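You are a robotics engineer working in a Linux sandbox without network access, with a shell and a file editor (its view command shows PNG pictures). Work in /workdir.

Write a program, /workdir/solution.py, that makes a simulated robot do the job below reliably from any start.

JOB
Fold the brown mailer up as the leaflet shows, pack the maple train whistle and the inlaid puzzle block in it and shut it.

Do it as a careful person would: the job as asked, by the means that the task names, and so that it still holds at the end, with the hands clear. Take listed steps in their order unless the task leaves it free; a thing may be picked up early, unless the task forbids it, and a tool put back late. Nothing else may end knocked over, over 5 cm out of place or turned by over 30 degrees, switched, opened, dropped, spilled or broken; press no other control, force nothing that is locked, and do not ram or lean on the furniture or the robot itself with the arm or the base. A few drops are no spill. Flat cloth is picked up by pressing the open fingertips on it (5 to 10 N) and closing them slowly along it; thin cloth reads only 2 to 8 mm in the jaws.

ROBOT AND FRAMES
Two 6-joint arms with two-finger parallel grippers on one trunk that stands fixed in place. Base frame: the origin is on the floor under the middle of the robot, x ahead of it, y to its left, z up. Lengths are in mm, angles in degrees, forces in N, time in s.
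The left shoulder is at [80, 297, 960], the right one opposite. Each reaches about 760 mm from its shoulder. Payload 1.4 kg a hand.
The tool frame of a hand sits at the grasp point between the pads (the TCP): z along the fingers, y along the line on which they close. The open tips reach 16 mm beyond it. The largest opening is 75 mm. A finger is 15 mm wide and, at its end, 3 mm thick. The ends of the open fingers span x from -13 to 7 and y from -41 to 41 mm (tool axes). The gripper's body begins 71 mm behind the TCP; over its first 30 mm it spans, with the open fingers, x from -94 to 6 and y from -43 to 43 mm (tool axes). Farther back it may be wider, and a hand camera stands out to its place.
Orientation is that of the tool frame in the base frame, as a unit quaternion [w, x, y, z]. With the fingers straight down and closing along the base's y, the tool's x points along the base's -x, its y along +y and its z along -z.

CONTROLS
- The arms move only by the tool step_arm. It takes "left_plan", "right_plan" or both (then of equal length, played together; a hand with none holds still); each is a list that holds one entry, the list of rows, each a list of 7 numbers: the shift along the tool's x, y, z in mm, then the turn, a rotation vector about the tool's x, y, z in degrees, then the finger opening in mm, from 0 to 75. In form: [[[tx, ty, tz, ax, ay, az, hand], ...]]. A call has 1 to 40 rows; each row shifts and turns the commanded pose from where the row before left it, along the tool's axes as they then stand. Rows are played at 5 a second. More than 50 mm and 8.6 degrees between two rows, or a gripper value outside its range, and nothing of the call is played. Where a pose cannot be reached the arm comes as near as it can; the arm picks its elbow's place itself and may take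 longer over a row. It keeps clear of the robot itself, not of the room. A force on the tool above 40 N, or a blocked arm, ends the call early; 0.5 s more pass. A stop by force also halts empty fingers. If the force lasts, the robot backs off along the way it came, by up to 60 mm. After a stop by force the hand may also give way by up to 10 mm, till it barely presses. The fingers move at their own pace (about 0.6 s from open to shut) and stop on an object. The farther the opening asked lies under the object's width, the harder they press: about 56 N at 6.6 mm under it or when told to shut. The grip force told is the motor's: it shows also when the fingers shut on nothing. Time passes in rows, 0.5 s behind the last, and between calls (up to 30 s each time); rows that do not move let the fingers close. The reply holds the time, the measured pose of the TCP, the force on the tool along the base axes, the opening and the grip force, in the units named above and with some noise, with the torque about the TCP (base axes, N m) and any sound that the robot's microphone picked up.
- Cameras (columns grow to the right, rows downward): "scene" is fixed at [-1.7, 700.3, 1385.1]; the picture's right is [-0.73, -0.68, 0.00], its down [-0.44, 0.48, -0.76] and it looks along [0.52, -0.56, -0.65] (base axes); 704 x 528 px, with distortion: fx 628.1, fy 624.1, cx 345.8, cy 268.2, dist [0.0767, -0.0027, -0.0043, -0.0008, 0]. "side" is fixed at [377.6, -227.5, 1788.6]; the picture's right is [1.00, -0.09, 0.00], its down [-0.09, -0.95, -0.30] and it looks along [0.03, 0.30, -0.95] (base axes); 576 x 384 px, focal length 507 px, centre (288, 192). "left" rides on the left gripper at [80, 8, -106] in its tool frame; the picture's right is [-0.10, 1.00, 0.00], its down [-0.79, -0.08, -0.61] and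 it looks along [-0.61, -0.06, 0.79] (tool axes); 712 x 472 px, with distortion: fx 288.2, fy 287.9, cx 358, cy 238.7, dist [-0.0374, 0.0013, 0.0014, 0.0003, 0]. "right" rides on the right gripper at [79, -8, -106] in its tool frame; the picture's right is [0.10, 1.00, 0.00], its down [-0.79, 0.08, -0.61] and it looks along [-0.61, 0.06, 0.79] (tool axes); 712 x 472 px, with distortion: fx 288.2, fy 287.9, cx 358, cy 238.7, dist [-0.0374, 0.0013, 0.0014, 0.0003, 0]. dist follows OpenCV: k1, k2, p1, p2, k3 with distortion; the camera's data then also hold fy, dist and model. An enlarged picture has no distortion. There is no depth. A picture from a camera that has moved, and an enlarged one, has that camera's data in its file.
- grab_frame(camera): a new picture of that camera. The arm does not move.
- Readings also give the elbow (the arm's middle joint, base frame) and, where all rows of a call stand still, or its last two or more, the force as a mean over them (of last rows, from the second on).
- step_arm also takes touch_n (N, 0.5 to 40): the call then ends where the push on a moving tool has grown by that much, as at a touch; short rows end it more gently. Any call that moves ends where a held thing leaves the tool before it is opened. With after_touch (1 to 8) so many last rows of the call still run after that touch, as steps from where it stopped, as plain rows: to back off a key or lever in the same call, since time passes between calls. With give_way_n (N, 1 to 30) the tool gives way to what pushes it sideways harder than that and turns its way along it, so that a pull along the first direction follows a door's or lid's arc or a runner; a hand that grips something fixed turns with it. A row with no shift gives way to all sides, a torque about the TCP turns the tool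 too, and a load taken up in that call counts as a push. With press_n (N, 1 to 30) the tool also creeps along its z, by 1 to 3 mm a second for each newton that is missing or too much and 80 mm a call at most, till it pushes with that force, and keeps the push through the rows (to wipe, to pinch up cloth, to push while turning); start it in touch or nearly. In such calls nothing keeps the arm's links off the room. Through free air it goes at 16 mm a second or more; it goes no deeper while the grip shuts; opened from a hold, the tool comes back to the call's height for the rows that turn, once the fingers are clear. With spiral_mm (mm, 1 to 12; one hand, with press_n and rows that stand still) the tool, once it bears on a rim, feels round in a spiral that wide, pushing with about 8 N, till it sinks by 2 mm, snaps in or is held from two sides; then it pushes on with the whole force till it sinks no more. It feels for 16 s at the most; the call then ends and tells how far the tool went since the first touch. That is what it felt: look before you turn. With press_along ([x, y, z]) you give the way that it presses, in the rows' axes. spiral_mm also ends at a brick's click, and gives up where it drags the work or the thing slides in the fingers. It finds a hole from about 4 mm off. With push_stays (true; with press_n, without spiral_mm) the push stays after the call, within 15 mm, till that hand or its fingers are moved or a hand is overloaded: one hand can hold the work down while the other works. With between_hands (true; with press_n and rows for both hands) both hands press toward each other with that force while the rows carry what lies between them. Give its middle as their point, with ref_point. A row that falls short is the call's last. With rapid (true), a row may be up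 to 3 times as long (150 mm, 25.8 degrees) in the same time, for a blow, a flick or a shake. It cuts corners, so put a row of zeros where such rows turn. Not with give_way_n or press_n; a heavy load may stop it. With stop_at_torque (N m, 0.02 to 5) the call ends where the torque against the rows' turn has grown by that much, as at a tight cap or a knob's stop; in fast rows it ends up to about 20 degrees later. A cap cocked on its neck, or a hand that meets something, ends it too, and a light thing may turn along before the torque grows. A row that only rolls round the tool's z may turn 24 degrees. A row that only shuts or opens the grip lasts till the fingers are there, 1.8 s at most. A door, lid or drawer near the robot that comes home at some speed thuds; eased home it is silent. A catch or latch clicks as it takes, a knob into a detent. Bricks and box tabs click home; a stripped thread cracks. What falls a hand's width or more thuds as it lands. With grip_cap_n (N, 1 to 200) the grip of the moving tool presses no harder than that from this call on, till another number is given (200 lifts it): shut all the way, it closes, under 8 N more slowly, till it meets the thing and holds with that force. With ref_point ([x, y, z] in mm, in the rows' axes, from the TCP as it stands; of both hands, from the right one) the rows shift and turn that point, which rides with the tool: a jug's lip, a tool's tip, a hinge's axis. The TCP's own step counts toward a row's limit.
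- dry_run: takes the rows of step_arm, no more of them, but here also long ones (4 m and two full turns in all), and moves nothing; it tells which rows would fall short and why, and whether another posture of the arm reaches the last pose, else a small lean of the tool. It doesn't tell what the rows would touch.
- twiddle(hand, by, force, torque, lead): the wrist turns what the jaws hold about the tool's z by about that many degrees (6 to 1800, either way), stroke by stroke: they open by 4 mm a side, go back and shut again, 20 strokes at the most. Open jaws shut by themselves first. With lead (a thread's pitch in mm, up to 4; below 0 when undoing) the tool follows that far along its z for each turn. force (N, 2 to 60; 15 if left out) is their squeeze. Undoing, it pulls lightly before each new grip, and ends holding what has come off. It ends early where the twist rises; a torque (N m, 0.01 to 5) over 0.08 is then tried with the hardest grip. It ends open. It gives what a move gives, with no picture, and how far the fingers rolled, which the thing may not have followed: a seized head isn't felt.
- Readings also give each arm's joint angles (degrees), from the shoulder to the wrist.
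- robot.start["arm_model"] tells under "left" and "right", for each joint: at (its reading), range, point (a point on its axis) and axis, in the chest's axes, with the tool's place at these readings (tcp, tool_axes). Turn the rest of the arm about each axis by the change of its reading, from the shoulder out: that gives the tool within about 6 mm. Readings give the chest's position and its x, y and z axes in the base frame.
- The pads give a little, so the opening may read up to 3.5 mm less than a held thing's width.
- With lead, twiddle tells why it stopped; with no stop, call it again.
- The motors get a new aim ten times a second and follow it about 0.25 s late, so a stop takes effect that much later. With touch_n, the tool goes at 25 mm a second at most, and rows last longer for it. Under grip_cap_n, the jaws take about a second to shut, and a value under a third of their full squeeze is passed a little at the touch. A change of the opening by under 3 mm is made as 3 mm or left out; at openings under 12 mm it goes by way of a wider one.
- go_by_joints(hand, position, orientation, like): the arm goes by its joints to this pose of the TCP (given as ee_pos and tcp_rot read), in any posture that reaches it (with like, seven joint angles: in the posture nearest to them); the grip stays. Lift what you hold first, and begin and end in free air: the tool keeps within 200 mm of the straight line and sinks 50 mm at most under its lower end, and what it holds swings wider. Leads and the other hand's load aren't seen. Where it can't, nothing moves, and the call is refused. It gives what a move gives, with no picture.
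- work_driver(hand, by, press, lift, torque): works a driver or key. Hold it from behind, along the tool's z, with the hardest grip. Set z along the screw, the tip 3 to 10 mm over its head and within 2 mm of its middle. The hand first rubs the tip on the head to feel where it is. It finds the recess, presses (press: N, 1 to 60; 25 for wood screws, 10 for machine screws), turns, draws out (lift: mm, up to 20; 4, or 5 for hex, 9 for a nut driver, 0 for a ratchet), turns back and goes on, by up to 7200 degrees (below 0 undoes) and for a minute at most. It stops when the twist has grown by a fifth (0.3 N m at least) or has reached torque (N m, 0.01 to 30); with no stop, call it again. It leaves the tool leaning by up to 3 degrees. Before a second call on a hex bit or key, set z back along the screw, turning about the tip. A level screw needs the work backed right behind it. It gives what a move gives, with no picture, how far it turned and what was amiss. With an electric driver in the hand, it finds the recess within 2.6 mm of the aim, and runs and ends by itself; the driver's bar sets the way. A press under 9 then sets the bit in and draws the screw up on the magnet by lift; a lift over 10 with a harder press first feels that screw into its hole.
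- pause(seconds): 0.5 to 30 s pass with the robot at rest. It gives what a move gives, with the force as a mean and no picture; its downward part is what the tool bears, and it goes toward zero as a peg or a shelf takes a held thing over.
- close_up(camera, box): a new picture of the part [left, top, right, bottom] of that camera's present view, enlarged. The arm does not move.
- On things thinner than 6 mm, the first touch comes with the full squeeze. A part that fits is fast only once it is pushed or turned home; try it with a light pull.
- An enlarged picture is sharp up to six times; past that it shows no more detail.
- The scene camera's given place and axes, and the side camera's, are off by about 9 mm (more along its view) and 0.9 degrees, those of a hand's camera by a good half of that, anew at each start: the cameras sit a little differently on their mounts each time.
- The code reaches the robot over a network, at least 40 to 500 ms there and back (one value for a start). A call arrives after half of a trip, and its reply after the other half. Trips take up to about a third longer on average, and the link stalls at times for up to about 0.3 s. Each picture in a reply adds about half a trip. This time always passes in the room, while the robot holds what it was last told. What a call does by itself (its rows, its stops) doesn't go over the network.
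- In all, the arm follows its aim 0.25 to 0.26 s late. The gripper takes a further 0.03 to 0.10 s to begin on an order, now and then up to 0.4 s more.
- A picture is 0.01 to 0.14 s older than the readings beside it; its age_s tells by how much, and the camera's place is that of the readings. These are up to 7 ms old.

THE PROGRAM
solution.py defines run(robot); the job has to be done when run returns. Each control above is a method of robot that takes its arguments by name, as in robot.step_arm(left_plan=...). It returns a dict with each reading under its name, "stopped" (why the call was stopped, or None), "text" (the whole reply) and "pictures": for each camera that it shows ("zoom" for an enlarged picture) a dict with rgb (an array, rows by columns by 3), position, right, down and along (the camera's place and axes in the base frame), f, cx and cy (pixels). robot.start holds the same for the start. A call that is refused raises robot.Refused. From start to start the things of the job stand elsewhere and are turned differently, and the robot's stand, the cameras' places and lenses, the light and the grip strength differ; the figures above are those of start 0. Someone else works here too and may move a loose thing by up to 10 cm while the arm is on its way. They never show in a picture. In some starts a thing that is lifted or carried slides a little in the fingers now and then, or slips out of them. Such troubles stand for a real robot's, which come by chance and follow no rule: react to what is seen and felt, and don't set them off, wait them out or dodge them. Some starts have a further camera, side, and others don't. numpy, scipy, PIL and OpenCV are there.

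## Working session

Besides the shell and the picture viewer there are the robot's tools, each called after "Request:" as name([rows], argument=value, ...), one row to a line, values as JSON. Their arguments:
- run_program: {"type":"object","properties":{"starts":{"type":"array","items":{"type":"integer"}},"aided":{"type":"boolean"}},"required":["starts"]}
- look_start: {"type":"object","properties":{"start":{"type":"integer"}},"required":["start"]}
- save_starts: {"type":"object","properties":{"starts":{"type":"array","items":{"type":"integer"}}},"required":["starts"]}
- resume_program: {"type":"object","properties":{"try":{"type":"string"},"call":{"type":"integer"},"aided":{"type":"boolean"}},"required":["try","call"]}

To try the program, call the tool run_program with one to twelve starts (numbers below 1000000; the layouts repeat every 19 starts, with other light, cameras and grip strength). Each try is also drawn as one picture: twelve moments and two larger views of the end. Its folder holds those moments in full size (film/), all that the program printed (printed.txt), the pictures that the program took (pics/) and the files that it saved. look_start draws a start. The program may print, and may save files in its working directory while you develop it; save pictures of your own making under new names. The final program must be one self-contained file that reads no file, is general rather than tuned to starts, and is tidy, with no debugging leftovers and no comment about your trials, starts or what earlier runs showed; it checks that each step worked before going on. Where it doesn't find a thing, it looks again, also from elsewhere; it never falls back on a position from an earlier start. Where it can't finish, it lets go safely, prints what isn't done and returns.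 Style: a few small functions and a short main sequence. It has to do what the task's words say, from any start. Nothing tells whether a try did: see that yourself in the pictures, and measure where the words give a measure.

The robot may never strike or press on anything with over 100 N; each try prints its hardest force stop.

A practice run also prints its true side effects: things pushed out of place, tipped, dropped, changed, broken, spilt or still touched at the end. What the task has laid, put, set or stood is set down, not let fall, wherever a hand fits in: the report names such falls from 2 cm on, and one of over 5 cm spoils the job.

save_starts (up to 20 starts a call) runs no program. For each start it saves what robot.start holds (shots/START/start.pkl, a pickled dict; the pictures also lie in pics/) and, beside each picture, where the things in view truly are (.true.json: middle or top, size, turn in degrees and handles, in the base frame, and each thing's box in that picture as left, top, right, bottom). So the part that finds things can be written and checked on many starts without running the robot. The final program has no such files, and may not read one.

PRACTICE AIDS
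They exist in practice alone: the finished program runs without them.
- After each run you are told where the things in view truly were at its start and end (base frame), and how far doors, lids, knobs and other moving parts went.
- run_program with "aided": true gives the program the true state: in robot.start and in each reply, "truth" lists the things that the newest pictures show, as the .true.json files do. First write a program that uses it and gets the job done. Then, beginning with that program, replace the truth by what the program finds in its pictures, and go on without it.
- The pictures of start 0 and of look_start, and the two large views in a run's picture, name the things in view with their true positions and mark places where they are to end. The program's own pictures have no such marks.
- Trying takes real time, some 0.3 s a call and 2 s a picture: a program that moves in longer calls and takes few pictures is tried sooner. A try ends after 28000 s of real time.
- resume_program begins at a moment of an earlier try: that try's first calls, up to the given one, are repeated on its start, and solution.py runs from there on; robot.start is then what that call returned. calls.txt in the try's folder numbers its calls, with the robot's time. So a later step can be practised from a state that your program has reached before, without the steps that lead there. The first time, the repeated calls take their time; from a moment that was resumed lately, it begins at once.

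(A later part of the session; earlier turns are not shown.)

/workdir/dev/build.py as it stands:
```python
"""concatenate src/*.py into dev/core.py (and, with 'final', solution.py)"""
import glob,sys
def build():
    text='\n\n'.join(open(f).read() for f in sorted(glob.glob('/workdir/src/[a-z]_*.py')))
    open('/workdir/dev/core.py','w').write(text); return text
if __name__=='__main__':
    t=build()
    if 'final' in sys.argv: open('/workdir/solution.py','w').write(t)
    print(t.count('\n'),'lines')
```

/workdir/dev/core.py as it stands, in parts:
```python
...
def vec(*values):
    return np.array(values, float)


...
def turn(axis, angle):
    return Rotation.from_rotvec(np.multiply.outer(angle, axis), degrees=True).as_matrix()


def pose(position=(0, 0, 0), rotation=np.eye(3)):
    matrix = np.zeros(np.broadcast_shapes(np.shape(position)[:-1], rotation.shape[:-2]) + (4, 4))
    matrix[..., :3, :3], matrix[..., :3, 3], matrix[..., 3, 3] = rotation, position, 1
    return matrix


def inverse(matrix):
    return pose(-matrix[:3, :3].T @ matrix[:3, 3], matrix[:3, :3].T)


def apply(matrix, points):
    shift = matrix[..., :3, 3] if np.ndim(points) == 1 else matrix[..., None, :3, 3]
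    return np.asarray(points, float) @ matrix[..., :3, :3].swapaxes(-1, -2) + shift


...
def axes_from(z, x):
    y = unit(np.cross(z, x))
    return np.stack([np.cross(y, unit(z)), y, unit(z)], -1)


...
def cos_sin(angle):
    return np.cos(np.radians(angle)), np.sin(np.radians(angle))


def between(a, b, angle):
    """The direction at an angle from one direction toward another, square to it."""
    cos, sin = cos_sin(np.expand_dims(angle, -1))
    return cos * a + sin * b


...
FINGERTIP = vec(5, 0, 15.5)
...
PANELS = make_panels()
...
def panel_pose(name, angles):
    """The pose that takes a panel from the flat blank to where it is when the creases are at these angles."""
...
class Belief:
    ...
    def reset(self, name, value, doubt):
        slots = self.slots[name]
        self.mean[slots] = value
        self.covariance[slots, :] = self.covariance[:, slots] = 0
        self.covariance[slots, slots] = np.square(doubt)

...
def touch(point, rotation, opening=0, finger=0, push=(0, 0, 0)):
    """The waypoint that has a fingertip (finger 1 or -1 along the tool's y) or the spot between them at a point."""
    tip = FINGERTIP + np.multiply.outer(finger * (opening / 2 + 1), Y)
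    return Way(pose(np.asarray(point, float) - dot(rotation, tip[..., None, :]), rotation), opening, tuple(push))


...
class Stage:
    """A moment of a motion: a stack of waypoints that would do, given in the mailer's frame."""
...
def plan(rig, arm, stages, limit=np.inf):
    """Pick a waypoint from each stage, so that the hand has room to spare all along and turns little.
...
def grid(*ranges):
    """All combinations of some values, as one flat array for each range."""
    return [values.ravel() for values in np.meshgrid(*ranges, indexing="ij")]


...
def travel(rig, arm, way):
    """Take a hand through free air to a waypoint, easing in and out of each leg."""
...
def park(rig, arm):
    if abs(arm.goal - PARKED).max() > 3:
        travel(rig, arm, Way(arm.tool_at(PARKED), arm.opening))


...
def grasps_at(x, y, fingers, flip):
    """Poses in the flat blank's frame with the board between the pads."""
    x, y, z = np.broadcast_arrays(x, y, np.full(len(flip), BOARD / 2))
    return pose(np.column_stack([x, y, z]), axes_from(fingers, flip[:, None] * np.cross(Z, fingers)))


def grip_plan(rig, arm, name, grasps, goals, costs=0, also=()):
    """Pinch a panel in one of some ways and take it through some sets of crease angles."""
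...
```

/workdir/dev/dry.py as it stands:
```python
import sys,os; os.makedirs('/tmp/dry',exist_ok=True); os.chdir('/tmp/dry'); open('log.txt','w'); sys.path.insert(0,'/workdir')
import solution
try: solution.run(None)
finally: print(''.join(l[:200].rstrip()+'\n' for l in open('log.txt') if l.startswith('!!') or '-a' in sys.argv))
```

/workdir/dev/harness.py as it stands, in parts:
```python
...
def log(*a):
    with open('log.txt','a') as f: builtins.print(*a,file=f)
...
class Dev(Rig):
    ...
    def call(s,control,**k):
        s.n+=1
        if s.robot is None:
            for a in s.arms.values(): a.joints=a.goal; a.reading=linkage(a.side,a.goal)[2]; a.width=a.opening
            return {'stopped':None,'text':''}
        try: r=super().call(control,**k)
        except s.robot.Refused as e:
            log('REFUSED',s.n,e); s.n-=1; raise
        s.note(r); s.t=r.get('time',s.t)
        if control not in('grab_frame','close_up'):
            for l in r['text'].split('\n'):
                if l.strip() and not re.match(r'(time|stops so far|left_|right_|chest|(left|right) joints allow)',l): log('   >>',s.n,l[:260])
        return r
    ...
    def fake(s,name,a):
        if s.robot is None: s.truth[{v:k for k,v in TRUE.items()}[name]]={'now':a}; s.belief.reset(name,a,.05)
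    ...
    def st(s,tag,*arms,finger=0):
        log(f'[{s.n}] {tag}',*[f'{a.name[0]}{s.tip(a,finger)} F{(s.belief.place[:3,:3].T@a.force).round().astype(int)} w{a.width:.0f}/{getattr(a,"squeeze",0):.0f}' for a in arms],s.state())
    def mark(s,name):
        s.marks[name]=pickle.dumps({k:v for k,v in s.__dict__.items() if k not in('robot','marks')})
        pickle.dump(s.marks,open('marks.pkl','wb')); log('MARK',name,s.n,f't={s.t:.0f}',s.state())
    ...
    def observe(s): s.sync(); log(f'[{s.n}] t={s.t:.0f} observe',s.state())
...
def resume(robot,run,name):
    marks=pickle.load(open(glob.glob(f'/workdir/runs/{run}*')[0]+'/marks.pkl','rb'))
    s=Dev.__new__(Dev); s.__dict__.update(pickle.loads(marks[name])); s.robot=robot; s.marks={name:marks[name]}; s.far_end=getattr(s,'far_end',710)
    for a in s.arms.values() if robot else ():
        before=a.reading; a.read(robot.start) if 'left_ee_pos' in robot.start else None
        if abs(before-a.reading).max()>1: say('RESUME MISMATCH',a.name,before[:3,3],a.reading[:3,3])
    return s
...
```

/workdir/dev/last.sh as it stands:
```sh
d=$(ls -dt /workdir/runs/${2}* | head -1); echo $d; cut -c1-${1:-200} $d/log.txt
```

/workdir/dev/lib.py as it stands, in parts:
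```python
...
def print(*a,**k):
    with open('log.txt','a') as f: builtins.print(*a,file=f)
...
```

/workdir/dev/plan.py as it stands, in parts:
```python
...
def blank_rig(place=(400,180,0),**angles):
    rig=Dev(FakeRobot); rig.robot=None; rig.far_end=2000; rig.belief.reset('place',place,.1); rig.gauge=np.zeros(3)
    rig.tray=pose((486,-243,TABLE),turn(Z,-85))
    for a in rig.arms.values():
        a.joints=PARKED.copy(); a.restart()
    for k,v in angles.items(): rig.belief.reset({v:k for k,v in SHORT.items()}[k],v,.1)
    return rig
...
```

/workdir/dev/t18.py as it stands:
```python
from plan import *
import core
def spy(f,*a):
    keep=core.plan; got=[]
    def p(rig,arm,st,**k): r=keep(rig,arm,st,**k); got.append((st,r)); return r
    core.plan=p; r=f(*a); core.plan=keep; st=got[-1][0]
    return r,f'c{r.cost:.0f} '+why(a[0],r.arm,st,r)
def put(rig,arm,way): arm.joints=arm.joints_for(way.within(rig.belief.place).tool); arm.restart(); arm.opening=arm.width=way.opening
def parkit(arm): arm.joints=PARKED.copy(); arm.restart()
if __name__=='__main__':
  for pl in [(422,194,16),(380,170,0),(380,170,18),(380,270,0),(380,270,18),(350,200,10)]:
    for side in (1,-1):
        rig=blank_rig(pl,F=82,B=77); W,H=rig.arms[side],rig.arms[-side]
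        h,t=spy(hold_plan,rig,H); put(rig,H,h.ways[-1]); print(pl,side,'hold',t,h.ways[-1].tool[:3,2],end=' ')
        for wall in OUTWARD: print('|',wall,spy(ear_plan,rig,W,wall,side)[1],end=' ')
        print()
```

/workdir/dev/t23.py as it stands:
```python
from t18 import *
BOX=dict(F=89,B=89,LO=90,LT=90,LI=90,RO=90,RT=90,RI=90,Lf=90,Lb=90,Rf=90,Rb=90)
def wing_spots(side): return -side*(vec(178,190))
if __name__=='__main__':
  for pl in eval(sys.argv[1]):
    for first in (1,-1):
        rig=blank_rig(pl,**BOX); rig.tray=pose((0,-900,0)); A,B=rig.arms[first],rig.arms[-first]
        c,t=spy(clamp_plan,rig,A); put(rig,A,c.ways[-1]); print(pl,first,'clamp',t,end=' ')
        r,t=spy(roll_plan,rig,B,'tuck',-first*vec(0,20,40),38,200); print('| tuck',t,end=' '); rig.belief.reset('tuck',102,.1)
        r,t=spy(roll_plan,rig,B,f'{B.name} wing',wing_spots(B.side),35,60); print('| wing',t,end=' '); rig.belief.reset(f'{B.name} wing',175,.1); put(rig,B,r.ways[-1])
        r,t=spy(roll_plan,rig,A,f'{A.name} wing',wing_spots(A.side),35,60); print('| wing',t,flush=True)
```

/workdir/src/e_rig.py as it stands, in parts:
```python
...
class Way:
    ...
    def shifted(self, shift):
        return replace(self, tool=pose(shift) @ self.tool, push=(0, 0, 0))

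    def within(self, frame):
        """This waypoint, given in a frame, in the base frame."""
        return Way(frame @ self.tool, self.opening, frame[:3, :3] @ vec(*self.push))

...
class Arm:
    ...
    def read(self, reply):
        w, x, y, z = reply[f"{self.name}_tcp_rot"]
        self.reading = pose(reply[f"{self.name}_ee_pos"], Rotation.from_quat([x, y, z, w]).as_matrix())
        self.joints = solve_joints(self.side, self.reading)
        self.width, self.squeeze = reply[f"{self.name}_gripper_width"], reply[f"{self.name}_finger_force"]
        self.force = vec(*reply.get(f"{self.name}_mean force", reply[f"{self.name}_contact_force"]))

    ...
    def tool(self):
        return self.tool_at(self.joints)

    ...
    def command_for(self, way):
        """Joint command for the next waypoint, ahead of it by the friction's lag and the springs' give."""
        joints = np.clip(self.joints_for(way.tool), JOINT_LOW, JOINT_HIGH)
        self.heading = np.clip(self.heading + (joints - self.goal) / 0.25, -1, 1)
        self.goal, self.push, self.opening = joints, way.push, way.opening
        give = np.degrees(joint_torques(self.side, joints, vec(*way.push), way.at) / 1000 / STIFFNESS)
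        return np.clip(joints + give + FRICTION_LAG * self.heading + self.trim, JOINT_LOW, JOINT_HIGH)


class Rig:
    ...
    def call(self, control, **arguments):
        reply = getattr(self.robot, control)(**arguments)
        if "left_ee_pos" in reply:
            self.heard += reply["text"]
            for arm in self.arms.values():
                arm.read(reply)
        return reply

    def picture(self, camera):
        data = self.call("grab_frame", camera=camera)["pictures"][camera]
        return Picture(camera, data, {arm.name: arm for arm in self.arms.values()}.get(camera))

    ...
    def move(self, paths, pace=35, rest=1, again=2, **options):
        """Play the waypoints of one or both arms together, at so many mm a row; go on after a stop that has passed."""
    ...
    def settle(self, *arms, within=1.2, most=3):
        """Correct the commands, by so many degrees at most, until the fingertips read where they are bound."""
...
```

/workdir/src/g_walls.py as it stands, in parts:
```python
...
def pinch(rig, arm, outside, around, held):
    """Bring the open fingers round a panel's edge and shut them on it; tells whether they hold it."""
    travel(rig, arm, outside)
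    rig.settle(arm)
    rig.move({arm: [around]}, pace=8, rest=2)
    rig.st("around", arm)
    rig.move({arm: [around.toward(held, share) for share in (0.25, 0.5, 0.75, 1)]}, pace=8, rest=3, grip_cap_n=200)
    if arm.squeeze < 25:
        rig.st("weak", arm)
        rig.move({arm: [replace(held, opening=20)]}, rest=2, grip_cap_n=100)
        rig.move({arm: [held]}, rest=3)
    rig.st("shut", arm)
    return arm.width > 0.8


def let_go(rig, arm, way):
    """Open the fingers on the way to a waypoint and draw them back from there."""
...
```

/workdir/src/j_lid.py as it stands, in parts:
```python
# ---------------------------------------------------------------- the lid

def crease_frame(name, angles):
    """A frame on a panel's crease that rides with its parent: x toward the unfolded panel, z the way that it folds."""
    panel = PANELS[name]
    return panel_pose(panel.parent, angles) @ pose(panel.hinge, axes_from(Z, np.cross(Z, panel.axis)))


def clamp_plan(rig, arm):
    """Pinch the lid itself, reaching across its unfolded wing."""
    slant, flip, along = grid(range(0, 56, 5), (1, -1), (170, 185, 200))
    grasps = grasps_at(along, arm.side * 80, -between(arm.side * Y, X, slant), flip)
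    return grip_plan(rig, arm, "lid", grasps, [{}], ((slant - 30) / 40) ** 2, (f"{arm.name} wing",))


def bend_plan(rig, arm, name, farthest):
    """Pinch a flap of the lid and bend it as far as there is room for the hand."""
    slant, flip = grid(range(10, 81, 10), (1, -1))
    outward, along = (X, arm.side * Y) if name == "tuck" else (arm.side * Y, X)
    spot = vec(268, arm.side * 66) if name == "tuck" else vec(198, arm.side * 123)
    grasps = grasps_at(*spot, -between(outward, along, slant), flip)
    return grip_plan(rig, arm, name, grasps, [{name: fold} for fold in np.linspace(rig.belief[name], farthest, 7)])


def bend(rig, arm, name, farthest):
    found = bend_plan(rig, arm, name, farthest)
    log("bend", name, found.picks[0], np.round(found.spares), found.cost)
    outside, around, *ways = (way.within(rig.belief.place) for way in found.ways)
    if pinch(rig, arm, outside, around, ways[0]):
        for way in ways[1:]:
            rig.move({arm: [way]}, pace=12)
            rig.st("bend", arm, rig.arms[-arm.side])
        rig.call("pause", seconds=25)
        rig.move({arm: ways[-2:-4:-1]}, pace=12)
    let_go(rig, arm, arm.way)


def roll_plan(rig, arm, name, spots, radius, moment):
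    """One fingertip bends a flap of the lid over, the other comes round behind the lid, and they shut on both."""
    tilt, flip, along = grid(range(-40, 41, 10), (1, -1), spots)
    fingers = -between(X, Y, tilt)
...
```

```bash
cd /workdir; python3 - <<'E'
p='src/e_rig.py'; s=open(p).read()
s=s.replace("self.goal, self.push, self.opening = joints, way.push, way.opening","self.goal, self.push, self.opening = joints, way.push, way.opening * (way.opening > 12)")
open(p,'w').write(s)
p='src/g_walls.py'; s=open(p).read()
a=s.index("    if arm.squeeze < 25:"); b=s.index('    rig.st("shut", arm)\n    return arm.width')
s=s[:a]+s[b:]
open(p,'w').write(s)
open('src/j_lid.py','w').write('''# ---------------------------------------------------------------- the lid

TUCKED = 116.0          # here the tuck meets the wings; folded no farther, it springs back against the front wall


def crease_frame(name, angles):
    """A frame on a panel's crease that rides with its parent: x toward the unfolded panel, z the way that it folds."""
    panel = PANELS[name]
    return panel_pose(panel.parent, angles) @ pose(panel.hinge, axes_from(Z, np.cross(Z, panel.axis)))


def clamp_plan(rig, arm):
    """Pinch the lid itself, reaching across its unfolded wing."""
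    slant, flip, along = grid(range(0, 56, 5), (1, -1), (170, 185, 200))
    grasps = grasps_at(along, arm.side * 80, -between(arm.side * Y, X, slant), flip)
    return grip_plan(rig, arm, "lid", grasps, [{}], ((slant - 30) / 40) ** 2, (f"{arm.name} wing",))


def bend_plan(rig, arm, name, farthest):
    """Pinch a flap of the lid and bend it over."""
    slant, flip = grid(range(10, 81, 10), (1, -1))
    outward, along = (X, arm.side * Y) if name == "tuck" else (arm.side * Y, X)
    spot = vec(268, arm.side * 66) if name == "tuck" else vec(198, arm.side * 123)
    grasps = grasps_at(*spot, -between(outward, along, slant), flip)
    return grip_plan(rig, arm, name, grasps, [{name: fold} for fold in np.linspace(rig.belief[name], farthest, 7)])


def bend(rig, arm, name, farthest):
    found = bend_plan(rig, arm, name, farthest)
    log("bend", name, found.picks[0], np.round(found.spares), found.cost)
    outside, around, *ways = (way.within(rig.belief.place) for way in found.ways)
    if pinch(rig, arm, outside, around, ways[0]):
        rig.move({arm: ways[1:]}, pace=12)
        rig.st("bend", arm, rig.arms[-arm.side])
        rig.call("pause", seconds=25)
        rig.move({arm: ways[-2:-4:-1]}, pace=12)
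    let_go(rig, arm, arm.way)


def rolling_stages(rig, name, tilt, flip, along, radius, moment, farthest):
    """One fingertip bends a flap of the lid on over, while the other comes round behind the lid."""
    fingers = -between(X, Y, tilt)
    rotation, crease = axes_from(fingers, flip[:, None] * np.cross(Z, fingers)), crease_frame(name, rig.belief.angles)
    start = rig.belief[name]

    def stage(fold, opening, back=0, press=0):
        outward = between(-Z, X, fold)
        tips = radius * between(X, Z, fold) + 2 * outward + np.outer(along, Y) - back * fingers
        ways = touch(tips, rotation, opening, flip, -press * outward).within(crease)
        touching = (name, "lid") if fold > 100 else (name,)
        return Stage(ways, {name: np.clip(fold, start, 175)}, touching, (tilt / 60) ** 2, np.arange(len(tilt)))

    def span(fold):
        return radius * cos_sin(max(fold, 90))[1] + np.interp(fold, (90, 150, 175), (12, 6, -2))

    bending = [stage(fold, span(fold), 0, moment / radius * (fold < 150)) for fold in np.linspace(start + 10, farthest, 7)]
    return [stage(start - 25, 32, 45), stage(start - 25, 32), *bending]


def roll(rig, arm, ways):
    """Go through the waypoints that roll a flap over, with the other hand braced against them."""
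    holder = rig.arms[-arm.side]
    held = holder.way
    travel(rig, arm, ways[0])
    rig.settle(arm)
    for way in ways[1:]:
        braced = replace(held, push=-way.push, at=apply(inverse(held.tool) @ way.tool, FINGERTIP))
        rig.move({arm: [way], holder: [braced]}, pace=10)
        rig.st("roll", arm, holder)


def flatten_plan(rig, arm):
    tilt, flip, along = grid(range(-40, 41, 10), (1, -1), -arm.side * vec(178, 190))
    return plan(rig, arm, rolling_stages(rig, f"{arm.name} wing", tilt, flip, along, 32, 110, 176))


def flatten(rig, arm):
    """Fold a wing flat onto the lid and keep both squeezed."""
    found = flatten_plan(rig, arm)
    log("flatten", np.round(found.spares), found.cost)
    roll(rig, arm, [way.within(rig.belief.place) for way in found.ways])
    rig.call("pause", seconds=25)
    rig.st("flat", arm)


def unroll(rig, arm):
    """Open the fingers that squeeze a wing, so that it springs back clear of them."""
    held = arm.way
    toward = np.sign(held.tool[:3, 1] @ (rig.belief.place @ panel_pose("lid", rig.belief.angles))[:3, 2]) * held.tool[:3, 1]
    opened = replace(held.shifted(22 * toward), opening=65)
    rig.move({arm: [opened, opened.shifted(-35 * held.tool[:3, 2]), opened.shifted(-70 * held.tool[:3, 2])]}, pace=8)
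    rig.st("unrolled", arm)


def close_plan(rig, arm):
    """The fingers roll the tuck over and ride on its corner with the lid, till it is inside the front wall."""
    tilt, flip, along = grid(range(-30, 31, 10), (1, -1), (-25, 0, 25))

    def stage(lid, swing, opening, tip, finger, back=0, press=0, prop=0):
        fingers = -between(X, Y, tilt) @ turn(Y, swing - lid).T
        rotation = axes_from(fingers, flip[:, None] * np.cross(turn(Y, swing - lid) @ Z, fingers))
        angles = {**rig.belief.angles, "lid": lid, "tuck": 100}
        ways = touch(tip + np.outer(along, Y), rotation, opening, finger * flip, (-prop, 0, press))
        ways = ways.within(pose(back * Z) @ crease_frame("tuck", angles))
        return Stage(ways, angles, ("tuck", "lid"), (along / 40) ** 2, np.arange(len(tilt)))

    on_tuck, on_lid = 38 * between(X, Z, TUCKED) + 2 * between(-Z, X, TUCKED), vec(-36, 0, -1.5)
    riding = [stage(lid, np.interp(lid, (0, 30, 70), (0, 22, 42)), 0, on_tuck - 18 * Z, 0, 0, 2, np.interp(lid, (0, 35, 60), (4, 3, 1)))
              for lid in np.linspace(rig.belief["lid"], 70, 8)]
    return plan(rig, arm, [*rolling_stages(rig, "tuck", tilt, flip, along, 38, 210, TUCKED), *riding,
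                           stage(72, 66, 44, on_lid, -1, press=2), stage(78, 78, 50, on_lid, -1, press=3),
                           stage(90, 90, 50, on_lid, -1, press=12), stage(90, 90, 50, on_lid, -1, 60)])


def close_lid(rig, arm):
    found, holder = close_plan(rig, arm), rig.arms[-arm.side]
    log("close", np.round(found.spares), found.cost)
    ways = [way.within(rig.belief.place) for way in found.ways]
    roll(rig, arm, ways[:9])
    rig.move({arm: [replace(arm.way, opening=0)]}, rest=6, grip_cap_n=7)
    rig.move({arm: [ways[9]], holder: [replace(holder.way, push=(0, 0, 0))]}, pace=8)
    rig.st("vee", arm, holder)
    unroll(rig, holder)
    rig.mark("vee")
    for way in ways[10:]:
        rig.move({arm: [way]}, pace=8, rest=2)
        rig.st("close", arm)


def fold_wings(rig):
    first, second = rig.right, rig.left
    found = clamp_plan(rig, first)
    pinch(rig, first, *(way.within(rig.belief.place) for way in found.ways))
    rig.observe()
    bend(rig, second, f"{second.name} wing", 120)
    rig.fake(f"{second.name} wing", 68)
    rig.observe()
    flatten(rig, second)
    rig.fake(f"{second.name} wing", 172)
    let_go(rig, first, first.way)
    rig.observe()
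    bend(rig, first, f"{first.name} wing", 120)
    rig.fake(f"{first.name} wing", 68)
    rig.observe()
    rig.mark("bent")
    bend(rig, first, "tuck", 82)
    rig.fake("tuck", 44)
    rig.observe()
    flatten(rig, first)
    rig.fake(f"{first.name} wing", 172)
    unroll(rig, second)
    rig.fake(f"{second.name} wing", 104)
    rig.observe()
    rig.mark("wings")
''')
E
cd dev; python3 build.py; cd ..; cat > solution.py <<'E'
import sys; sys.path.insert(0,'/workdir/dev')
from plan import *
def run(robot):
    rig=resume(robot,'052','open'); L,R=rig.left,rig.right
    fold_wings(rig)
    close_lid(rig,L); rig.picture('scene'); park(rig,R); park(rig,L)
    if robot: rig.call('pause',seconds=30)
    rig.observe(); rig.picture('scene')
E
python3 dev/dry.py -a | grep  -v 'come\|observe\|roll' | cut -c1-130 | head -60
```

```text
1325 lines
[318] around r[ 60.4 -66.3 103.6] F[1 0 0] w32/0  | [383. 134.   1.] z741 t0
[319] shut r[ 60.4 -66.3 103.6] F[1 0 0] w0/0  | [383. 134.   1.] z741 t0
bend left wing 7 [ 6. 13. 13. 18. 18. 18. 14.  9.  1.] 5.242237066698666
[322] around l[ 60.8 114.3 126.7] F[ 1  0 -1] w32/0  | [383. 134.   1.] z741 t0
[323] shut l[ 60.8 114.3 126.7] F[ 1  0 -1] w0/0  | [383. 134.   1.] z741 t0
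[325] away l[ 61.1 133.5 162.8] F[ 1  0 -1] w32/0  | [383. 134.   1.] z741 t0
flatten [ 2. 15. 13.  9. 24. 24. 21. 19. 18.] 2.816912653833554
[336] flat l[ 57.6  55.9 120.5] F[ 1  0 -1] w0/0 LW=68 | [383. 134.   1.] z741 t0
[338] away r[  60.6 -109.8  115.3] F[1 0 0] w32/0 LW=172 | [383. 134.   1.] z741 t0
bend right wing 2 [18. 21. 16. 17. 17. 17. 17. 16. 12.] 4.380242390323227
[340] around r[  60.9 -110.1  130.5] F[1 0 0] w32/0 LW=172 | [383. 134.   1.] z741 t0
[341] shut r[  60.9 -110.1  130.5] F[1 0 0] w0/0 LW=172 | [383. 134.   1.] z741 t0
[343] away r[  61.1 -152.4  145.9] F[1 0 0] w32/0 LW=172 | [383. 134.   1.] z741 t0
MARK bent 343 t=1007 LW=172 RW=68 | [383. 134.   1.] z741 t0
bend tuck 8 [22. 22. 16. 16. 16. 16. 16. 16. 10.] 2.1042717543548735
[345] around r[ 62.2 -57.3 196.7] F[1 0 0] w32/0 LW=172 RW=68 | [383. 134.   1.] z741 t0
[346] shut r[ 62.2 -57.3 196.7] F[1 0 0] w0/0 LW=172 RW=68 | [383. 134.   1.] z741 t0
[348] away r[ 62.8 -91.8 225.6] F[1 0 0] w32/0 LW=172 RW=68 | [383. 134.   1.] z741 t0
flatten [ 1. 11. 13.  9. 13. 11. 10.  4.  2.] 1.6327984443237438
[358] flat r[ 57.9 -55.9 132.5] F[1 0 0] w0/0 tuck=44 LW=172 RW=68 | [383. 134.   1.] z741 t0
MARK wings 359 t=1007 tuck=44 LW=104 RW=172 | [383. 134.   1.] z741 t0
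close [ -39.  -35.  -23.  -20.  -21.  -18.  -13.  -12.  -16.  -15.  -10.   -6.   -5.   -3.   -1.   -3. -127.  -19.  -20.  -34.  -2
!! hands gap 360 (0, 52)
!! reach 362 (-30, 0, 'left', [35.0, 68.0, 13.0, 117.0, 113.0, -48.0])
!! reach 363 (-18, 0, 'left', [36.0, 58.0, 36.0, 105.0, 113.0, -47.0])
!! reach 364 (-15, 0, 'left', [36.0, 56.0, 41.0, 102.0, 113.0, -47.0])
!! reach 365 (-12, 0, 'left', [36.0, 55.0, 44.0, 99.0, 113.0, -47.0])
!! hands gap 366 (7, 0)
!! reach 366 (-10, 0, 'left', [36.0, 54.0, 47.0, 97.0, 113.0, -47.0])
!! hands gap 367 (5, 0)
!! reach 367 (-8, 0, 'left', [36.0, 54.0, 49.0, 95.0, 113.0, -47.0])
!! hands gap 368 (3, 0)
!! reach 368 (-7, 0, 'left', [36.0, 54.0, 51.0, 94.0, 113.0, -47.0])
!! hands gap 369 (1, 0)
!! reach 369 (-5, 0, 'left', [36.0, 54.0, 52.0, 92.0, 113.0, -47.0])
!! hands gap 370 (1, 0)
!! hands gap 371 (1, 0)
!! reach 371 (-5, 0, 'left', [37.0, 53.0, 54.0, 92.0, 112.0, -46.0])
[371] vee l[ 59.3  13.5 152.3] F[ 1  0 -1] w0/0 r[ 57.8 -55.9 132.5] F[1 0 0] w0/0 tuck=44 LW=104 RW=172 | [383. 134.   1.] z741 t
!! hands gap 372 (1, 0)
MARK vee 372 t=1007 tuck=44 LW=104 RW=172 | [383. 134.   1.] z741 t0
[373] close l[ 27.1  25.  157.5] F[ 1  0 -1] w0/0 tuck=44 LW=104 RW=172 | [383. 134.   1.] z741 t0
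[374] close l[ 10.7  25.  150.3] F[ 1  0 -1] w0/0 tuck=44 LW=104 RW=172 | [383. 134.   1.] z741 t0
[375] close l[ -4.2  25.  140.3] F[ 1  0 -1] w0/0 tuck=44 LW=104 RW=172 | [383. 134.   1.] z741 t0
[376] close l[-17.1  25.  128. ] F[ 1  0 -1] w0/0 tuck=44 LW=104 RW=172 | [383. 134.   1.] z741 t0
[377] close l[-27.7  25.  113.5] F[ 1  0 -1] w0/0 tuck=44 LW=104 RW=172 | [383. 134.   1.] z741 t0
[378] close l[-35.5  25.   97.4] F[ 1  0 -1] w0/0 tuck=44 LW=104 RW=172 | [383. 134.   1.] z741 t0
!! platform 379 left -5
!! reach 379 (-122, 0, 'left', [62.0, 86.0, 93.0, -209.0, 172.0, 156.0])
[379] close l[  63.5 -190.4    9.7] F[ 1  0 -1] w0/0 tuck=44 LW=104 RW=172 | [383. 134.   1.] z741 t0
[381] close l[-20.2  25.   65.1] F[ 1  0 -1] w44/0 tuck=44 LW=104 RW=172 | [383. 134.   1.] z741 t0
[382] close l[-23.2  25.   54.2] F[ 1  0 -1] w50/0 tuck=44 LW=104 RW=172 | [383. 134.   1.] z741 t0
!! platform 383 left -11
!! reach 383 (-3, 0, 'left', [59.0, 65.0, 104.0, 41.0, 180.0, 34.0])
[383] close l[-23.4  28.1  30.2] F[ 1  0 -1] w50/0 tuck=44 LW=104 RW=172 | [383. 134.   1.] z741 t0
!! platform 384 left -5
!! reach 384 (-3, 0, 'left', [59.0, 54.0, 109.0, 48.0, 180.0, 34.0])
[384] close l[-23.4  28.1  90.2] F[ 1  0 -1] w50/0 tuck=44 LW=104 RW=172 | [383. 134.   1.] z741 t0
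```

```bash
cd /workdir; python3 - <<'E'
p='src/j_lid.py'; s=open(p).read()
a=s.index("    def stage(lid, swing"); b=s.index("def close_lid")
s=s[:a]+'''    def stage(lid, lag, opening, tip, finger, press, prop=0, up=0):
        fingers = -between(X, Y, tilt) @ turn(Y, lag).T
        rotation = axes_from(fingers, flip[:, None] * np.cross(turn(Y, lag) @ Z, fingers))
        angles = {**rig.belief.angles, "lid": lid, "tuck": 100}
        ways = touch(tip + np.outer(along, Y), rotation, opening, finger * flip, (-prop, 0, press))
        ways = ways.within(pose(up * Z) @ crease_frame("tuck", angles))
        return Stage(ways, angles, ("tuck", "lid"), (along / 40) ** 2, np.arange(len(tilt)))

    on_tuck, on_lid = 38 * between(X, Z, TUCKED) + 2 * between(-Z, X, TUCKED), vec(-36, 0, -1.5)
    lids = np.linspace(rig.belief["lid"], 70, 8)
    riding = [stage(lid, lag, 36.5 / cos_sin(lag)[0] - 2, on_tuck, 1, 2, np.interp(lid, (0, 35, 60), (4, 3, 1)))
              for lid, lag in zip(lids, np.interp(lids, (0, 30, 70), (0, 22, 42)))]
    return plan(rig, arm, [*rolling_stages(rig, "tuck", tilt, flip, along, 38, 210, TUCKED), *riding,
                           stage(72, 66, 50, on_lid, -1, 2), stage(78, 78, 50, on_lid, -1, 3),
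                           stage(90, 90, 50, on_lid, -1, 12), stage(90, 90, 50, on_lid, -1, 0, up=60)])


'''+s[b:]
s=s.replace('''    rig.move({arm: [ways[9]], holder''','''    ways[9:17] = [replace(way, opening=0) for way in ways[9:17]]
    rig.move({arm: [ways[9]], holder''')
open(p,'w').write(s)
E
cd dev; python3 build.py; cat > t25.py <<'E'
from t18 import *
from t23 import BOX
for pl in eval(sys.argv[1]):
  for side in (1,-1):
    rig=blank_rig(pl,**BOX,tuck=44,LW=70,RW=70); rig.tray=pose((0,-900,0)); W,H=rig.arms[side],rig.arms[-side]
    h,t=spy(flatten_plan,rig,H); put(rig,H,h.ways[-1]); rig.belief.reset(f'{W.name} wing',104,.1); rig.belief.reset(f'{H.name} wing',172,.1)
    r,t=spy(close_plan,rig,W); print(pl,side,r.picks[0],t)
E
python3 t25.py "[(383,134,1),(350,134,0),(350,60,0),(383,60,0),(350,0,0)]"
```

```text
1327 lines
(383, 134, 1) 1 31 c4 1j4 11j4 12j6 12j6 12j6 10lid 9lid 11LW 10LW 9LW 7LW 6LW 10j6 9j6 8j6 3LW 7F 8j6 8j6 7F 8j6
(383, 134, 1) -1 0 c8603 -21j3 -21j3 -21j3 -21j3 -21j3 -21j3 -21j3 -17j3 -10j3 -4j3 17j3 30j3 30RW 35RW 32RW 23F 8F 20F 18F 7F 42j4
(350, 134, 0) 1 34 c4 -1j4 10j4 14j4 15j4 16lid 11lid 9lid 22j4 23j4 24j4 26RW 24RW 25RW 25RW 21LW 23F 9F 20F 18F 8F 39j4
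(350, 134, 0) -1 0 c2384 -21j3 -21j3 -6j3 1j3 6j3 10j3 9lid 15j3 16j3 18j3 30j3 33RW 30RW 35RW 32RW 23F 8F 20F 18F 7F 47j4
(350, 60, 0) 1 40 c4 8j4 18j4 22j4 22lid 16lid 11lid 9lid 30j4 32j4 29RW 29RW 27RW 28RW 27LW 24LW 23F 8F 20F 18F 7F 49j4
(350, 60, 0) -1 1 c4 1j3 10j3 19j4 21j4 16lid 11lid 9lid 28j4 29j4 29LW 29LW 27LW 28LW 27RW 24RW 23F 8F 20F 18F 7F 50j4
(383, 60, 0) 1 40 c4 1j4 12j4 17j4 19j4 16lid 11lid 9lid 26j4 27j4 28j4 29RW 27RW 28RW 27LW 24LW 23F 8F 20F 18F 7F 46j4
(383, 60, 0) -1 0 c1194 -21j3 -1j3 12j3 16j4 16lid 11lid 9lid 24j4 25j4 26j4 34j4 33RW 30RW 35RW 32RW 23F 8F 20F 18F 7F 47j4
(350, 0, 0) 1 40 c4 8j4 17j4 22j4 22lid 16lid 11lid 9lid 31j4 32j4 29RW 29RW 27RW 28RW 27LW 24LW 23F 8F 20F 18F 7F 51j4
(350, 0, 0) -1 1 c4 8j4 17j4 22j4 22lid 16lid 11lid 9lid 31j4 32j4 29LW 29LW 27LW 28LW 27RW 24RW 23F 8F 20F 18F 7F 51j4
```

```bash
cd /workdir; sed -i 's/a.width=a.opening$/a.width=max(a.opening,2)/' dev/harness.py; python3 dev/dry.py -a | grep  '^[a-z!]' | cut -c1-150 | head -40
```

```text
bend left wing 7 [ 6. 13. 13. 18. 18. 18. 14.  9.  1.] 5.242237066698666
flatten [ 2. 15. 13.  9. 24. 24. 21. 19. 18.] 2.816912653833554
bend right wing 2 [18. 21. 16. 17. 17. 17. 17. 16. 12.] 4.380242390323227
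bend tuck 8 [22. 22. 16. 16. 16. 16. 16. 16. 10.] 2.1042717543548735
flatten [ 1. 11. 13.  9. 13. 11. 10.  4.  2.] 1.6327984443237438
close [ 2. 13. 18. 19. 16. 11.  9. 26. 27. 28. 29. 27. 28. 27. 24. 22.  7. 19. 18.  8. 45.] 4.1435939567317535
```

Request:
resume_program(try="052_start9", call=315, aided=true)

```text
start 9: the program ran to its end; ended at 1383 s after 99 calls; force stops 0; side effects: none; picture: runs/059_start9/film.png
truly, at the start (base frame, mm): brown mailer middle [409.0, 166.0, 741.0], turned -82.0 degrees; maple train whistle middle [441.0, -247.0, 752.0], turned -82.0 degrees; brown mailer inside top [413.0, 167.0, 743.0], turned -82.0 degrees; inlaid puzzle block middle [528.0, -239.0, 752.0], turned -89.0 degrees; brown mailer front wall middle [322.0, 154.0, 741.0], turned to 0.0 degrees (shut 90.0, open 0.0); brown mailer right front ear middle [340.0, 34.0, 741.0], turned to -0.0 degrees (shut 90.0, open 0.0); brown mailer left front ear middle [305.0, 274.0, 741.0], turned to -0.0 degrees (shut 90.0, open 0.0); brown mailer right outer wall middle [427.0, 40.0, 741.0], turned to -0.0 degrees (shut 90.0, open 0.0); brown mailer right wall top middle [432.0, 7.0, 741.0], turned to 0.0 degrees (shut 90.0, open 0.0); brown mailer left outer wall middle [390.0, 293.0, 741.0], turned to -0.0 degrees (shut 90.0, open 0.0); brown mailer back wall middle [497.0, 179.0, 741.0], turned to -0.0 degrees (shut 90.0, open 0.0); brown mailer right inner wall middle [437.0, -25.0, 741.0], turned to 0.0 degrees (shut 90.0, open 0.0); brown mailer left wall top middle [386.0, 326.0, 741.0], turned to 0.0 degrees (shut 90.0, open 0.0); brown mailer right back ear middle [513.0, 59.0, 741.0], turned to 0.0 degrees (shut 90.0, open 0.0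); brown mailer left inner wall middle [381.0, 357.0, 741.0], turned to 0.0 degrees (shut 90.0, open 0.0); brown mailer left back ear middle [478.0, 299.0, 741.0], turned to 0.0 degrees (shut 90.0, open 0.0)
truly, at the end (base frame, mm): brown mailer middle [401.0, 136.0, 741.0], turned -87.0 degrees; maple train whistle middle [441.0, -247.0, 752.0], turned -82.0 degrees; brown mailer inside top [405.0, 136.0, 743.0], turned -87.0 degrees; inlaid puzzle block middle [528.0, -239.0, 752.0], turned -89.0 degrees; brown mailer left wall top middle [397.0, 231.0, 801.0], turned to 89.7 degrees (shut 90.0, open 0.0); brown mailer left front ear middle [363.0, 229.0, 770.0], turned to 89.5 degrees (shut 90.0, open 0.0); brown mailer left outer wall middle [396.0, 234.0, 771.0], turned to 89.5 degrees (shut 90.0, open 0.0); brown mailer left inner wall middle [397.0, 227.0, 772.0], turned to 89.6 degrees (shut 90.0, open 0.0); brown mailer left lid wing middle [398.0, 218.0, 777.0], turned to 103.2 degrees (shut 90.0, open 0.0); brown mailer front wall middle [342.0, 133.0, 771.0], turned to 89.3 degrees (shut 90.0, open 0.0); brown mailer tuck flap middle [345.0, 133.0, 770.0], turned to 88.1 degrees (shut 90.0, open 0.0); brown mailer lid middle [402.0, 136.0, 798.0], turned to 91.4 degrees (shut 90.0, open 0.0); order tray middle [486.0, -243.0, 746.0], turned -85.0 degrees
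truly, parts that move: brown mailer front wall turns from 90 (shut) to 0 (open) degrees: 0 at the start, 0 to 89.8 on the way, 89.3 at the end; brown mailer right front ear turns from 90 (shut) to 0 (open) degrees: -0 at the start, -0 to -0 on the way, -0 at the end; brown mailer left front ear turns from 90 (shut) to 0 (open) degrees: -0 at the start, -0 to 89.5 on the way, 89.5 at the end; brown mailer right outer wall turns from 90 (shut) to 0 (open) degrees: -0 at the start, -0 to 89.5 on the way, 89.5 at the end; brown mailer right wall top turns from 90 (shut) to 0 (open) degrees: 0 at the start, 0 to 85.8 on the way, 85.7 at the end; brown mailer left outer wall turns from 90 (shut) to 0 (open) degrees: -0 at the start, -0 to 89.5 on the way, 89.5 at the end; brown mailer back wall turns from 90 (shut) to 0 (open) degrees: -0 at the start, -0 to 91.3 on the way, 90.9 at the end; brown mailer right inner wall turns from 90 (shut) to 0 (open) degrees: 0 at the start, 0 to 93.6 on the way, 93.6 at the end
```

```bash
cd /workdir; sh dev/last.sh 150 | grep -v 'come\|around\|observe' | tail -70
```

```text
/workdir/runs/059_start9
[321] shut r[ 61.1 -66.6 104.7] F[-2 -1  0] w2/53  | [381. 134.   2.] z742 t0
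bend left wing 7 [ 7. 14. 14. 18. 18. 18. 14.  9.  1.] 5.194723021924453
[326] shut l[ 60.1 113.5 126.2] F[2 1 0] w2/52  | [381. 135.   2.] z742 t0
[327] bend l[ 38.1  74.3 126.9] F[0 3 1] w2/52 r[ 62.6 -67.1 104.8] F[-2 -3  1] w2/53 LW=119 | [382. 135.   3.] z742 t0
[331] away l[  3.2  96.3 161.6] F[2 0 0] w32/0 LW=71 | [382. 135.   2.] z742 t0
flatten [ 4. 17. 12.  8. 24. 24. 21. 19. 18.] 2.6156161599838756
[335] roll l[ 57.  111.5 119.3] F[ 2  1 -1] w32/0 r[ 61.5 -67.9 104.7] F[0 0 1] w2/53 LW=71 | [382. 135.   2.] z742 t0
[336] roll l[ 50.6  89.9 119.1] F[2 1 0] w44/0 r[ 61.2 -64.6 105.4] F[-2 -2 -1] w2/53 LW=94 | [382. 138.   2.] z742 t0
[337] roll l[ 52.   81.9 119.3] F[ 3  4 -1] w44/0 r[ 60.5 -63.6 105.1] F[-1 -3  2] w2/53 LW=111 | [381. 139.   2.] z742 t0
[338] roll l[ 52.6  75.  119.5] F[ 1  3 -2] w39/1 r[ 60.  -63.2 105.8] F[ 0 -2  0] w2/53 LW=126 | [381. 139.   2.] z742 t0
[339] roll l[ 55.1  68.5 119.3] F[ 2  4 -3] w33/1 r[ 57.9 -62.7 105.5] F[ 3 -2  1] w2/53 LW=144 | [379. 139.   2.] z742 t0
[340] roll l[ 57.8  63.3 118.9] F[ 1  3 -1] w26/1 r[ 56.4 -62.4 105.3] F[ 0 -2  0] w2/53 LW=163 | [378. 139.   3.] z742 t0
[341] roll l[ 56.1  58.8 118.9] F[ 0  1 -1] w14/2 r[ 63.  -66.5 104.9] F[0 0 0] w2/53 LW=161 | [384. 137.   2.] z742 t0
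[342] roll l[ 57.1  57.9 118.8] F[-1  2 -1] w6/16 r[ 62. -67. 105.] F[-1 -2  0] w2/53 LW=172 | [381. 136.   3.] z742 t0
[343] flat l[ 57.7  57.3 119.3] F[0 2 0] w6/14 LW=172 | [383. 135.   3.] z742 t0
[345] away r[  63.7 -110.6  116.5] F[ 3  2 -1] w32/0 LW=172 | [385. 132.   5.] z742 t0
bend right wing 4 [25. 23. 17. 17. 17. 17. 17. 17. 14.] 4.421652228580816
[349] shut r[  62.7 -111.5  135.6] F[-1 -1  1] w2/53 LW=172 | [386. 132.   5.] z742 t0
[350] bend r[ 41.6 -78.5 140.6] F[-2 -4  1] w2/53 l[ 59.6  56.7 119.1] F[-1  1 -1] w6/14 LW=172 RW=120 | [388. 132.   5.] z742 t0
[354] away r[  1.6 -94.4 161.9] F[ 2  1 -1] w32/0 LW=172 RW=71 | [389. 132.   5.] z742 t0
MARK bent 354 t=1174 LW=172 RW=71 | [389. 132.   5.] z742 t0
bend tuck 10 [28. 23. 17. 17. 17. 17. 17. 17.  6.] 2.1880662143979825
[362] shut r[ 60.6 -55.6 189.5] F[-2 -1  0] w2/53 LW=172 RW=71 | [389. 131.   5.] z742 t0
[363] bend r[ 46.8 -52.6 177.4] F[ 0 -1  3] w2/53 l[ 57.1  58.  118.4] F[ 0  2 -1] w6/14 lid=3 tuck=78 LW=172 RW=71 | [395. 132.   7.] z742 t0
[367] away r[ 31.6 -91.2 197. ] F[2 1 0] w32/0 tuck=46 LW=172 RW=71 | [393. 132.   6.] z742 t0
flatten [-0.  5.  7.  8. 10. 10.  9.  4.  2.] 2.3065899311719384
[371] roll r[  53.9 -111.4  133.1] F[-2 -1  1] w32/0 l[ 53.2  56.7 119.1] F[1 0 1] w6/13 tuck=46 LW=172 RW=71 | [392. 131.   6.] z742 t0
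[372] roll r[ 45.  -87.9 134.1] F[ 0 -2  1] w44/0 l[ 51.   52.8 119.4] F[0 1 1] w6/13 tuck=46 LW=172 RW=98 | [389. 128.   6.] z742 t0
[373] roll r[ 46.6 -81.3 133.7] F[-1 -3  2] w44/0 l[ 49.9  52.5 119.2] F[-2  1 -1] w6/53 tuck=46 LW=172 RW=111 | [388. 127.   6.] z742 t0
[374] roll r[ 49.1 -75.2 133.7] F[-3 -3  2] w39/0 l[ 49.3  52.1 118.9] F[3 4 0] w6/53 tuck=46 LW=172 RW=126 | [388. 127.   6.] z742 t0
[375] roll r[ 52.1 -69.  134.1] F[-4 -3  1] w33/1 l[ 48.5  52.1 118.8] F[2 3 1] w6/53 tuck=46 LW=172 RW=142 | [387. 126.   6.] z742 t0
[376] roll r[ 56.  -63.8 134.2] F[-4 -3  1] w25/1 l[ 46.7  52.4 119.1] F[0 1 0] w6/53 tuck=46 LW=172 RW=162 | [384. 126.   6.] z743 t1
[377] roll r[ 53.1 -59.  132.2] F[-2 -2  1] w12/0 l[ 50.4  55.  119.4] F[-1  0 -1] w6/53 tuck=46 LW=172 RW=166 | [389. 128.   7.] z742 t0
[378] roll r[ 54.6 -58.1 131.9] F[-3 -3  0] w6/28 l[ 50.6  55.6 119.3] F[-2  2  0] w6/53 tuck=46 LW=172 RW=172 | [389. 130.   6.] z742 t0
[379] flat r[ 54.6 -57.4 132.4] F[-2 -3  1] w6/27 tuck=46 LW=172 RW=172 | [390. 131.   6.] z742 t0
[380] unrolled l[ 34.8 117.1 155.4] F[-1 -1  1] w65/0 tuck=46 LW=104 RW=172 | [391. 133.   5.] z742 t0
MARK wings 380 t=1275 tuck=46 LW=104 RW=172 | [391. 133.   5.] z742 t0
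close [ 1. 12. 16. 18. 15. 11.  8. 24. 26. 26. 26. 24. 25. 25. 21. 20.  6. 18. 17.  9. 42.] 3.089891547013092
[386] roll l[ 62.9   0.2 211.2] F[0 0 1] w32/0 r[ 57.8 -55.2 132.4] F[-1 -1  1] w6/28 tuck=46 LW=104 RW=172 | [391. 134.   5.] z742 t0
[387] roll l[ 46.1   3.3 188.4] F[ 5 -1  3] w50/0 r[ 63.1 -55.9 136.7] F[-4 -1 -3] w6/28 tuck=77 LW=104 RW=172 | [397. 136.   6.] z744 t2
[388] roll l[ 45.2   3.2 183.4] F[ 4 -1  4] w50/0 r[ 62.  -55.4 136.3] F[-3  0 -5] w6/28 tuck=84 LW=104 RW=172 | [395. 135.   6.] z743 t2
[389] roll l[ 44.6   3.4 179.7] F[3 0 5] w50/0 r[ 61.2 -55.2 136.5] F[-3 -1 -4] w6/28 tuck=90 LW=104 RW=172 | [394. 135.   7.] z744 t2
[390] roll l[ 45.    3.5 173.8] F[2 0 6] w50/0 r[ 59.7 -54.1 136.6] F[ 0 -1 -5] w6/28 tuck=100 LW=104 RW=172 | [394. 135.   7.] z744 t2
[391] roll l[ 46.5   3.7 169.2] F[2 0 5] w50/0 r[ 57.9 -53.  136.8] F[ 2  0 -4] w6/28 tuck=108 LW=104 RW=172 | [394. 135.   7.] z744 t1
[392] roll l[ 46.3   4.2 163.8] F[0 0 8] w47/0 r[ 55.7 -52.4 136.3] F[ 0  0 -4] w6/28 lid=3 tuck=116 LW=104 RW=172 | [391. 133.   6.] z744 t1
[393] roll l[ 45.2   4.7 162.7] F[ 0  0 11] w44/1 r[ 55.3 -52.4 136.1] F[ 1 -1 -5] w6/28 lid=3 tuck=116 LW=104 RW=172 | [392. 133.   6.] z744 t1
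[395] vee l[ 37.7   2.4 161.8] F[4 0 8] w32/6 r[ 56.5 -54.4 133.2] F[-3 -2  0] w6/28 lid=4 tuck=116 LW=104 RW=172 | [393. 134.   6.] z742 t1
[396] unrolled r[  38.9 -125.9  132.9] F[ 0  1 -1] w65/0 lid=9 tuck=114 LW=103 RW=104 | [391. 138.   2.] z741 t0
MARK vee 396 t=1312 lid=9 tuck=114 LW=103 RW=104 | [391. 138.   2.] z741 t0
[397] close l[ 14.8   4.3 152. ] F[2 0 7] w31/4 lid=16 tuck=116 LW=103 RW=104 | [391. 138.   2.] z741 t0
[398] close l[  5.4   4.6 146.5] F[1 0 7] w31/4 lid=22 tuck=116 LW=103 RW=104 | [391. 138.   2.] z741 t0
[399] close l[-10.2   5.4 132.1] F[0 0 6] w30/2 lid=36 tuck=116 LW=103 RW=104 | [391. 138.   2.] z741 t0
[400] close l[-17.9   3.8 114.6] F[1 0 4] w31/4 lid=51 tuck=112 LW=103 RW=103 | [399. 136.   3.] z741 t0
[401] close l[-24.3   3.4  99.5] F[ 1 -1  3] w31/4 lid=62 tuck=108 LW=103 RW=103 | [402. 136.   3.] z741 t0
[402] close l[-28.7   3.2  83.7] F[1 0 3] w31/5 lid=72 tuck=103 LW=103 RW=103 | [404. 135.   3.] z741 t0
[403] close l[-27.7   2.4  66.9] F[-1  1  4] w30/3 lid=83 tuck=96 LW=103 RW=103 | [409. 135.   3.] z741 t0
[404] close l[-50.9   5.5  72.4] F[-2  1  0] w50/0 lid=83 tuck=96 LW=103 RW=103 | [402. 135.   3.] z741 t0
[405] close l[-51.4   5.6  68.6] F[-3  1  2] w50/0 lid=87 tuck=92 LW=103 RW=103 | [402. 135.   3.] z741 t0
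[406] close l[-51.9   5.6  59.3] F[-2  1 19] w50/0 lid=92 tuck=88 LW=103 RW=103 | [402. 135.   3.] z741 t0
[407] close l[-48.2   2.8 116.4] F[ 0  0 -1] w50/0 lid=91 tuck=88 LW=103 RW=103 | [401. 136.   3.] z741 t0
```

```bash
cd /workdir
for r in 043 044 045 046 047 048 049 050 051; do echo $r $(wc -l < runs/${r}_start9/log.txt) $(head -3 runs/${r}_start9/calls.txt | tail -1 | cut -c1-60) $(grep MARK runs/${r}_start9/log.txt | cut -c1-22 | tr '\n' ' '); done; ls runs | head -50 | tr '\n' ' '; grep -l observe runs/0[34]*/log.txt
```

```text
043 29 3 11.0 s step_arm MARK held 215 t=720 F= MARK side 237 t=755 F=
044 37 3 11.0 s step_arm MARK held 212 t=717 F= MARK set 219 t=736 F=8 MARK side 238 t=773 F=
045 10 3 11.0 s step_arm MARK side 235 t=772 F=
046 13 3 11.0 s step_arm MARK shut 228 t=763 F= MARK side 237 t=779 F=
047 6 3 11.0 s step_arm
048 15 3 11.0 s step_arm MARK side 242 t=792 F=
049 12 3 11.0 s step_arm MARK side 246 t=796 F=
050 12 3 11.0 s step_arm MARK side 238 t=781 F=
051 48 3 11.0 s step_arm MARK held 249 t=819 F= MARK set 269 t=884 F=8 MARK squeezed 280 t=92 MARK side 290 t=940 F= MARK open 292 t=947 F=
002_start0 003_start0 004_start1 005_start0 006_start0 007_start11 008_start11 009_start11 010_start11 011_start11 012_start11 013_start16 014_start15 015_start15 016_start15 017_start1 017_start14 017_start15 017_start9 018_start15 019_start1 019_start14 019_start9 020_start9 021_start9 022_start9 023_start9 024_start9 025_start9 026_start9 027_start9 028_start9 029_start9 030_start9 031_start9 032_start9 033_start9 034_start9 035_start9 036_start9 037_start9 038_start9 039_start9 040_start9 041_start9 042_start9 043_start9 044_start9 045_start9 046_start9 runs/039_start9/log.txt
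runs/040_start9/log.txt
runs/041_start9/log.txt
runs/042_start9/log.txt
runs/043_start9/log.txt
runs/044_start9/log.txt
```

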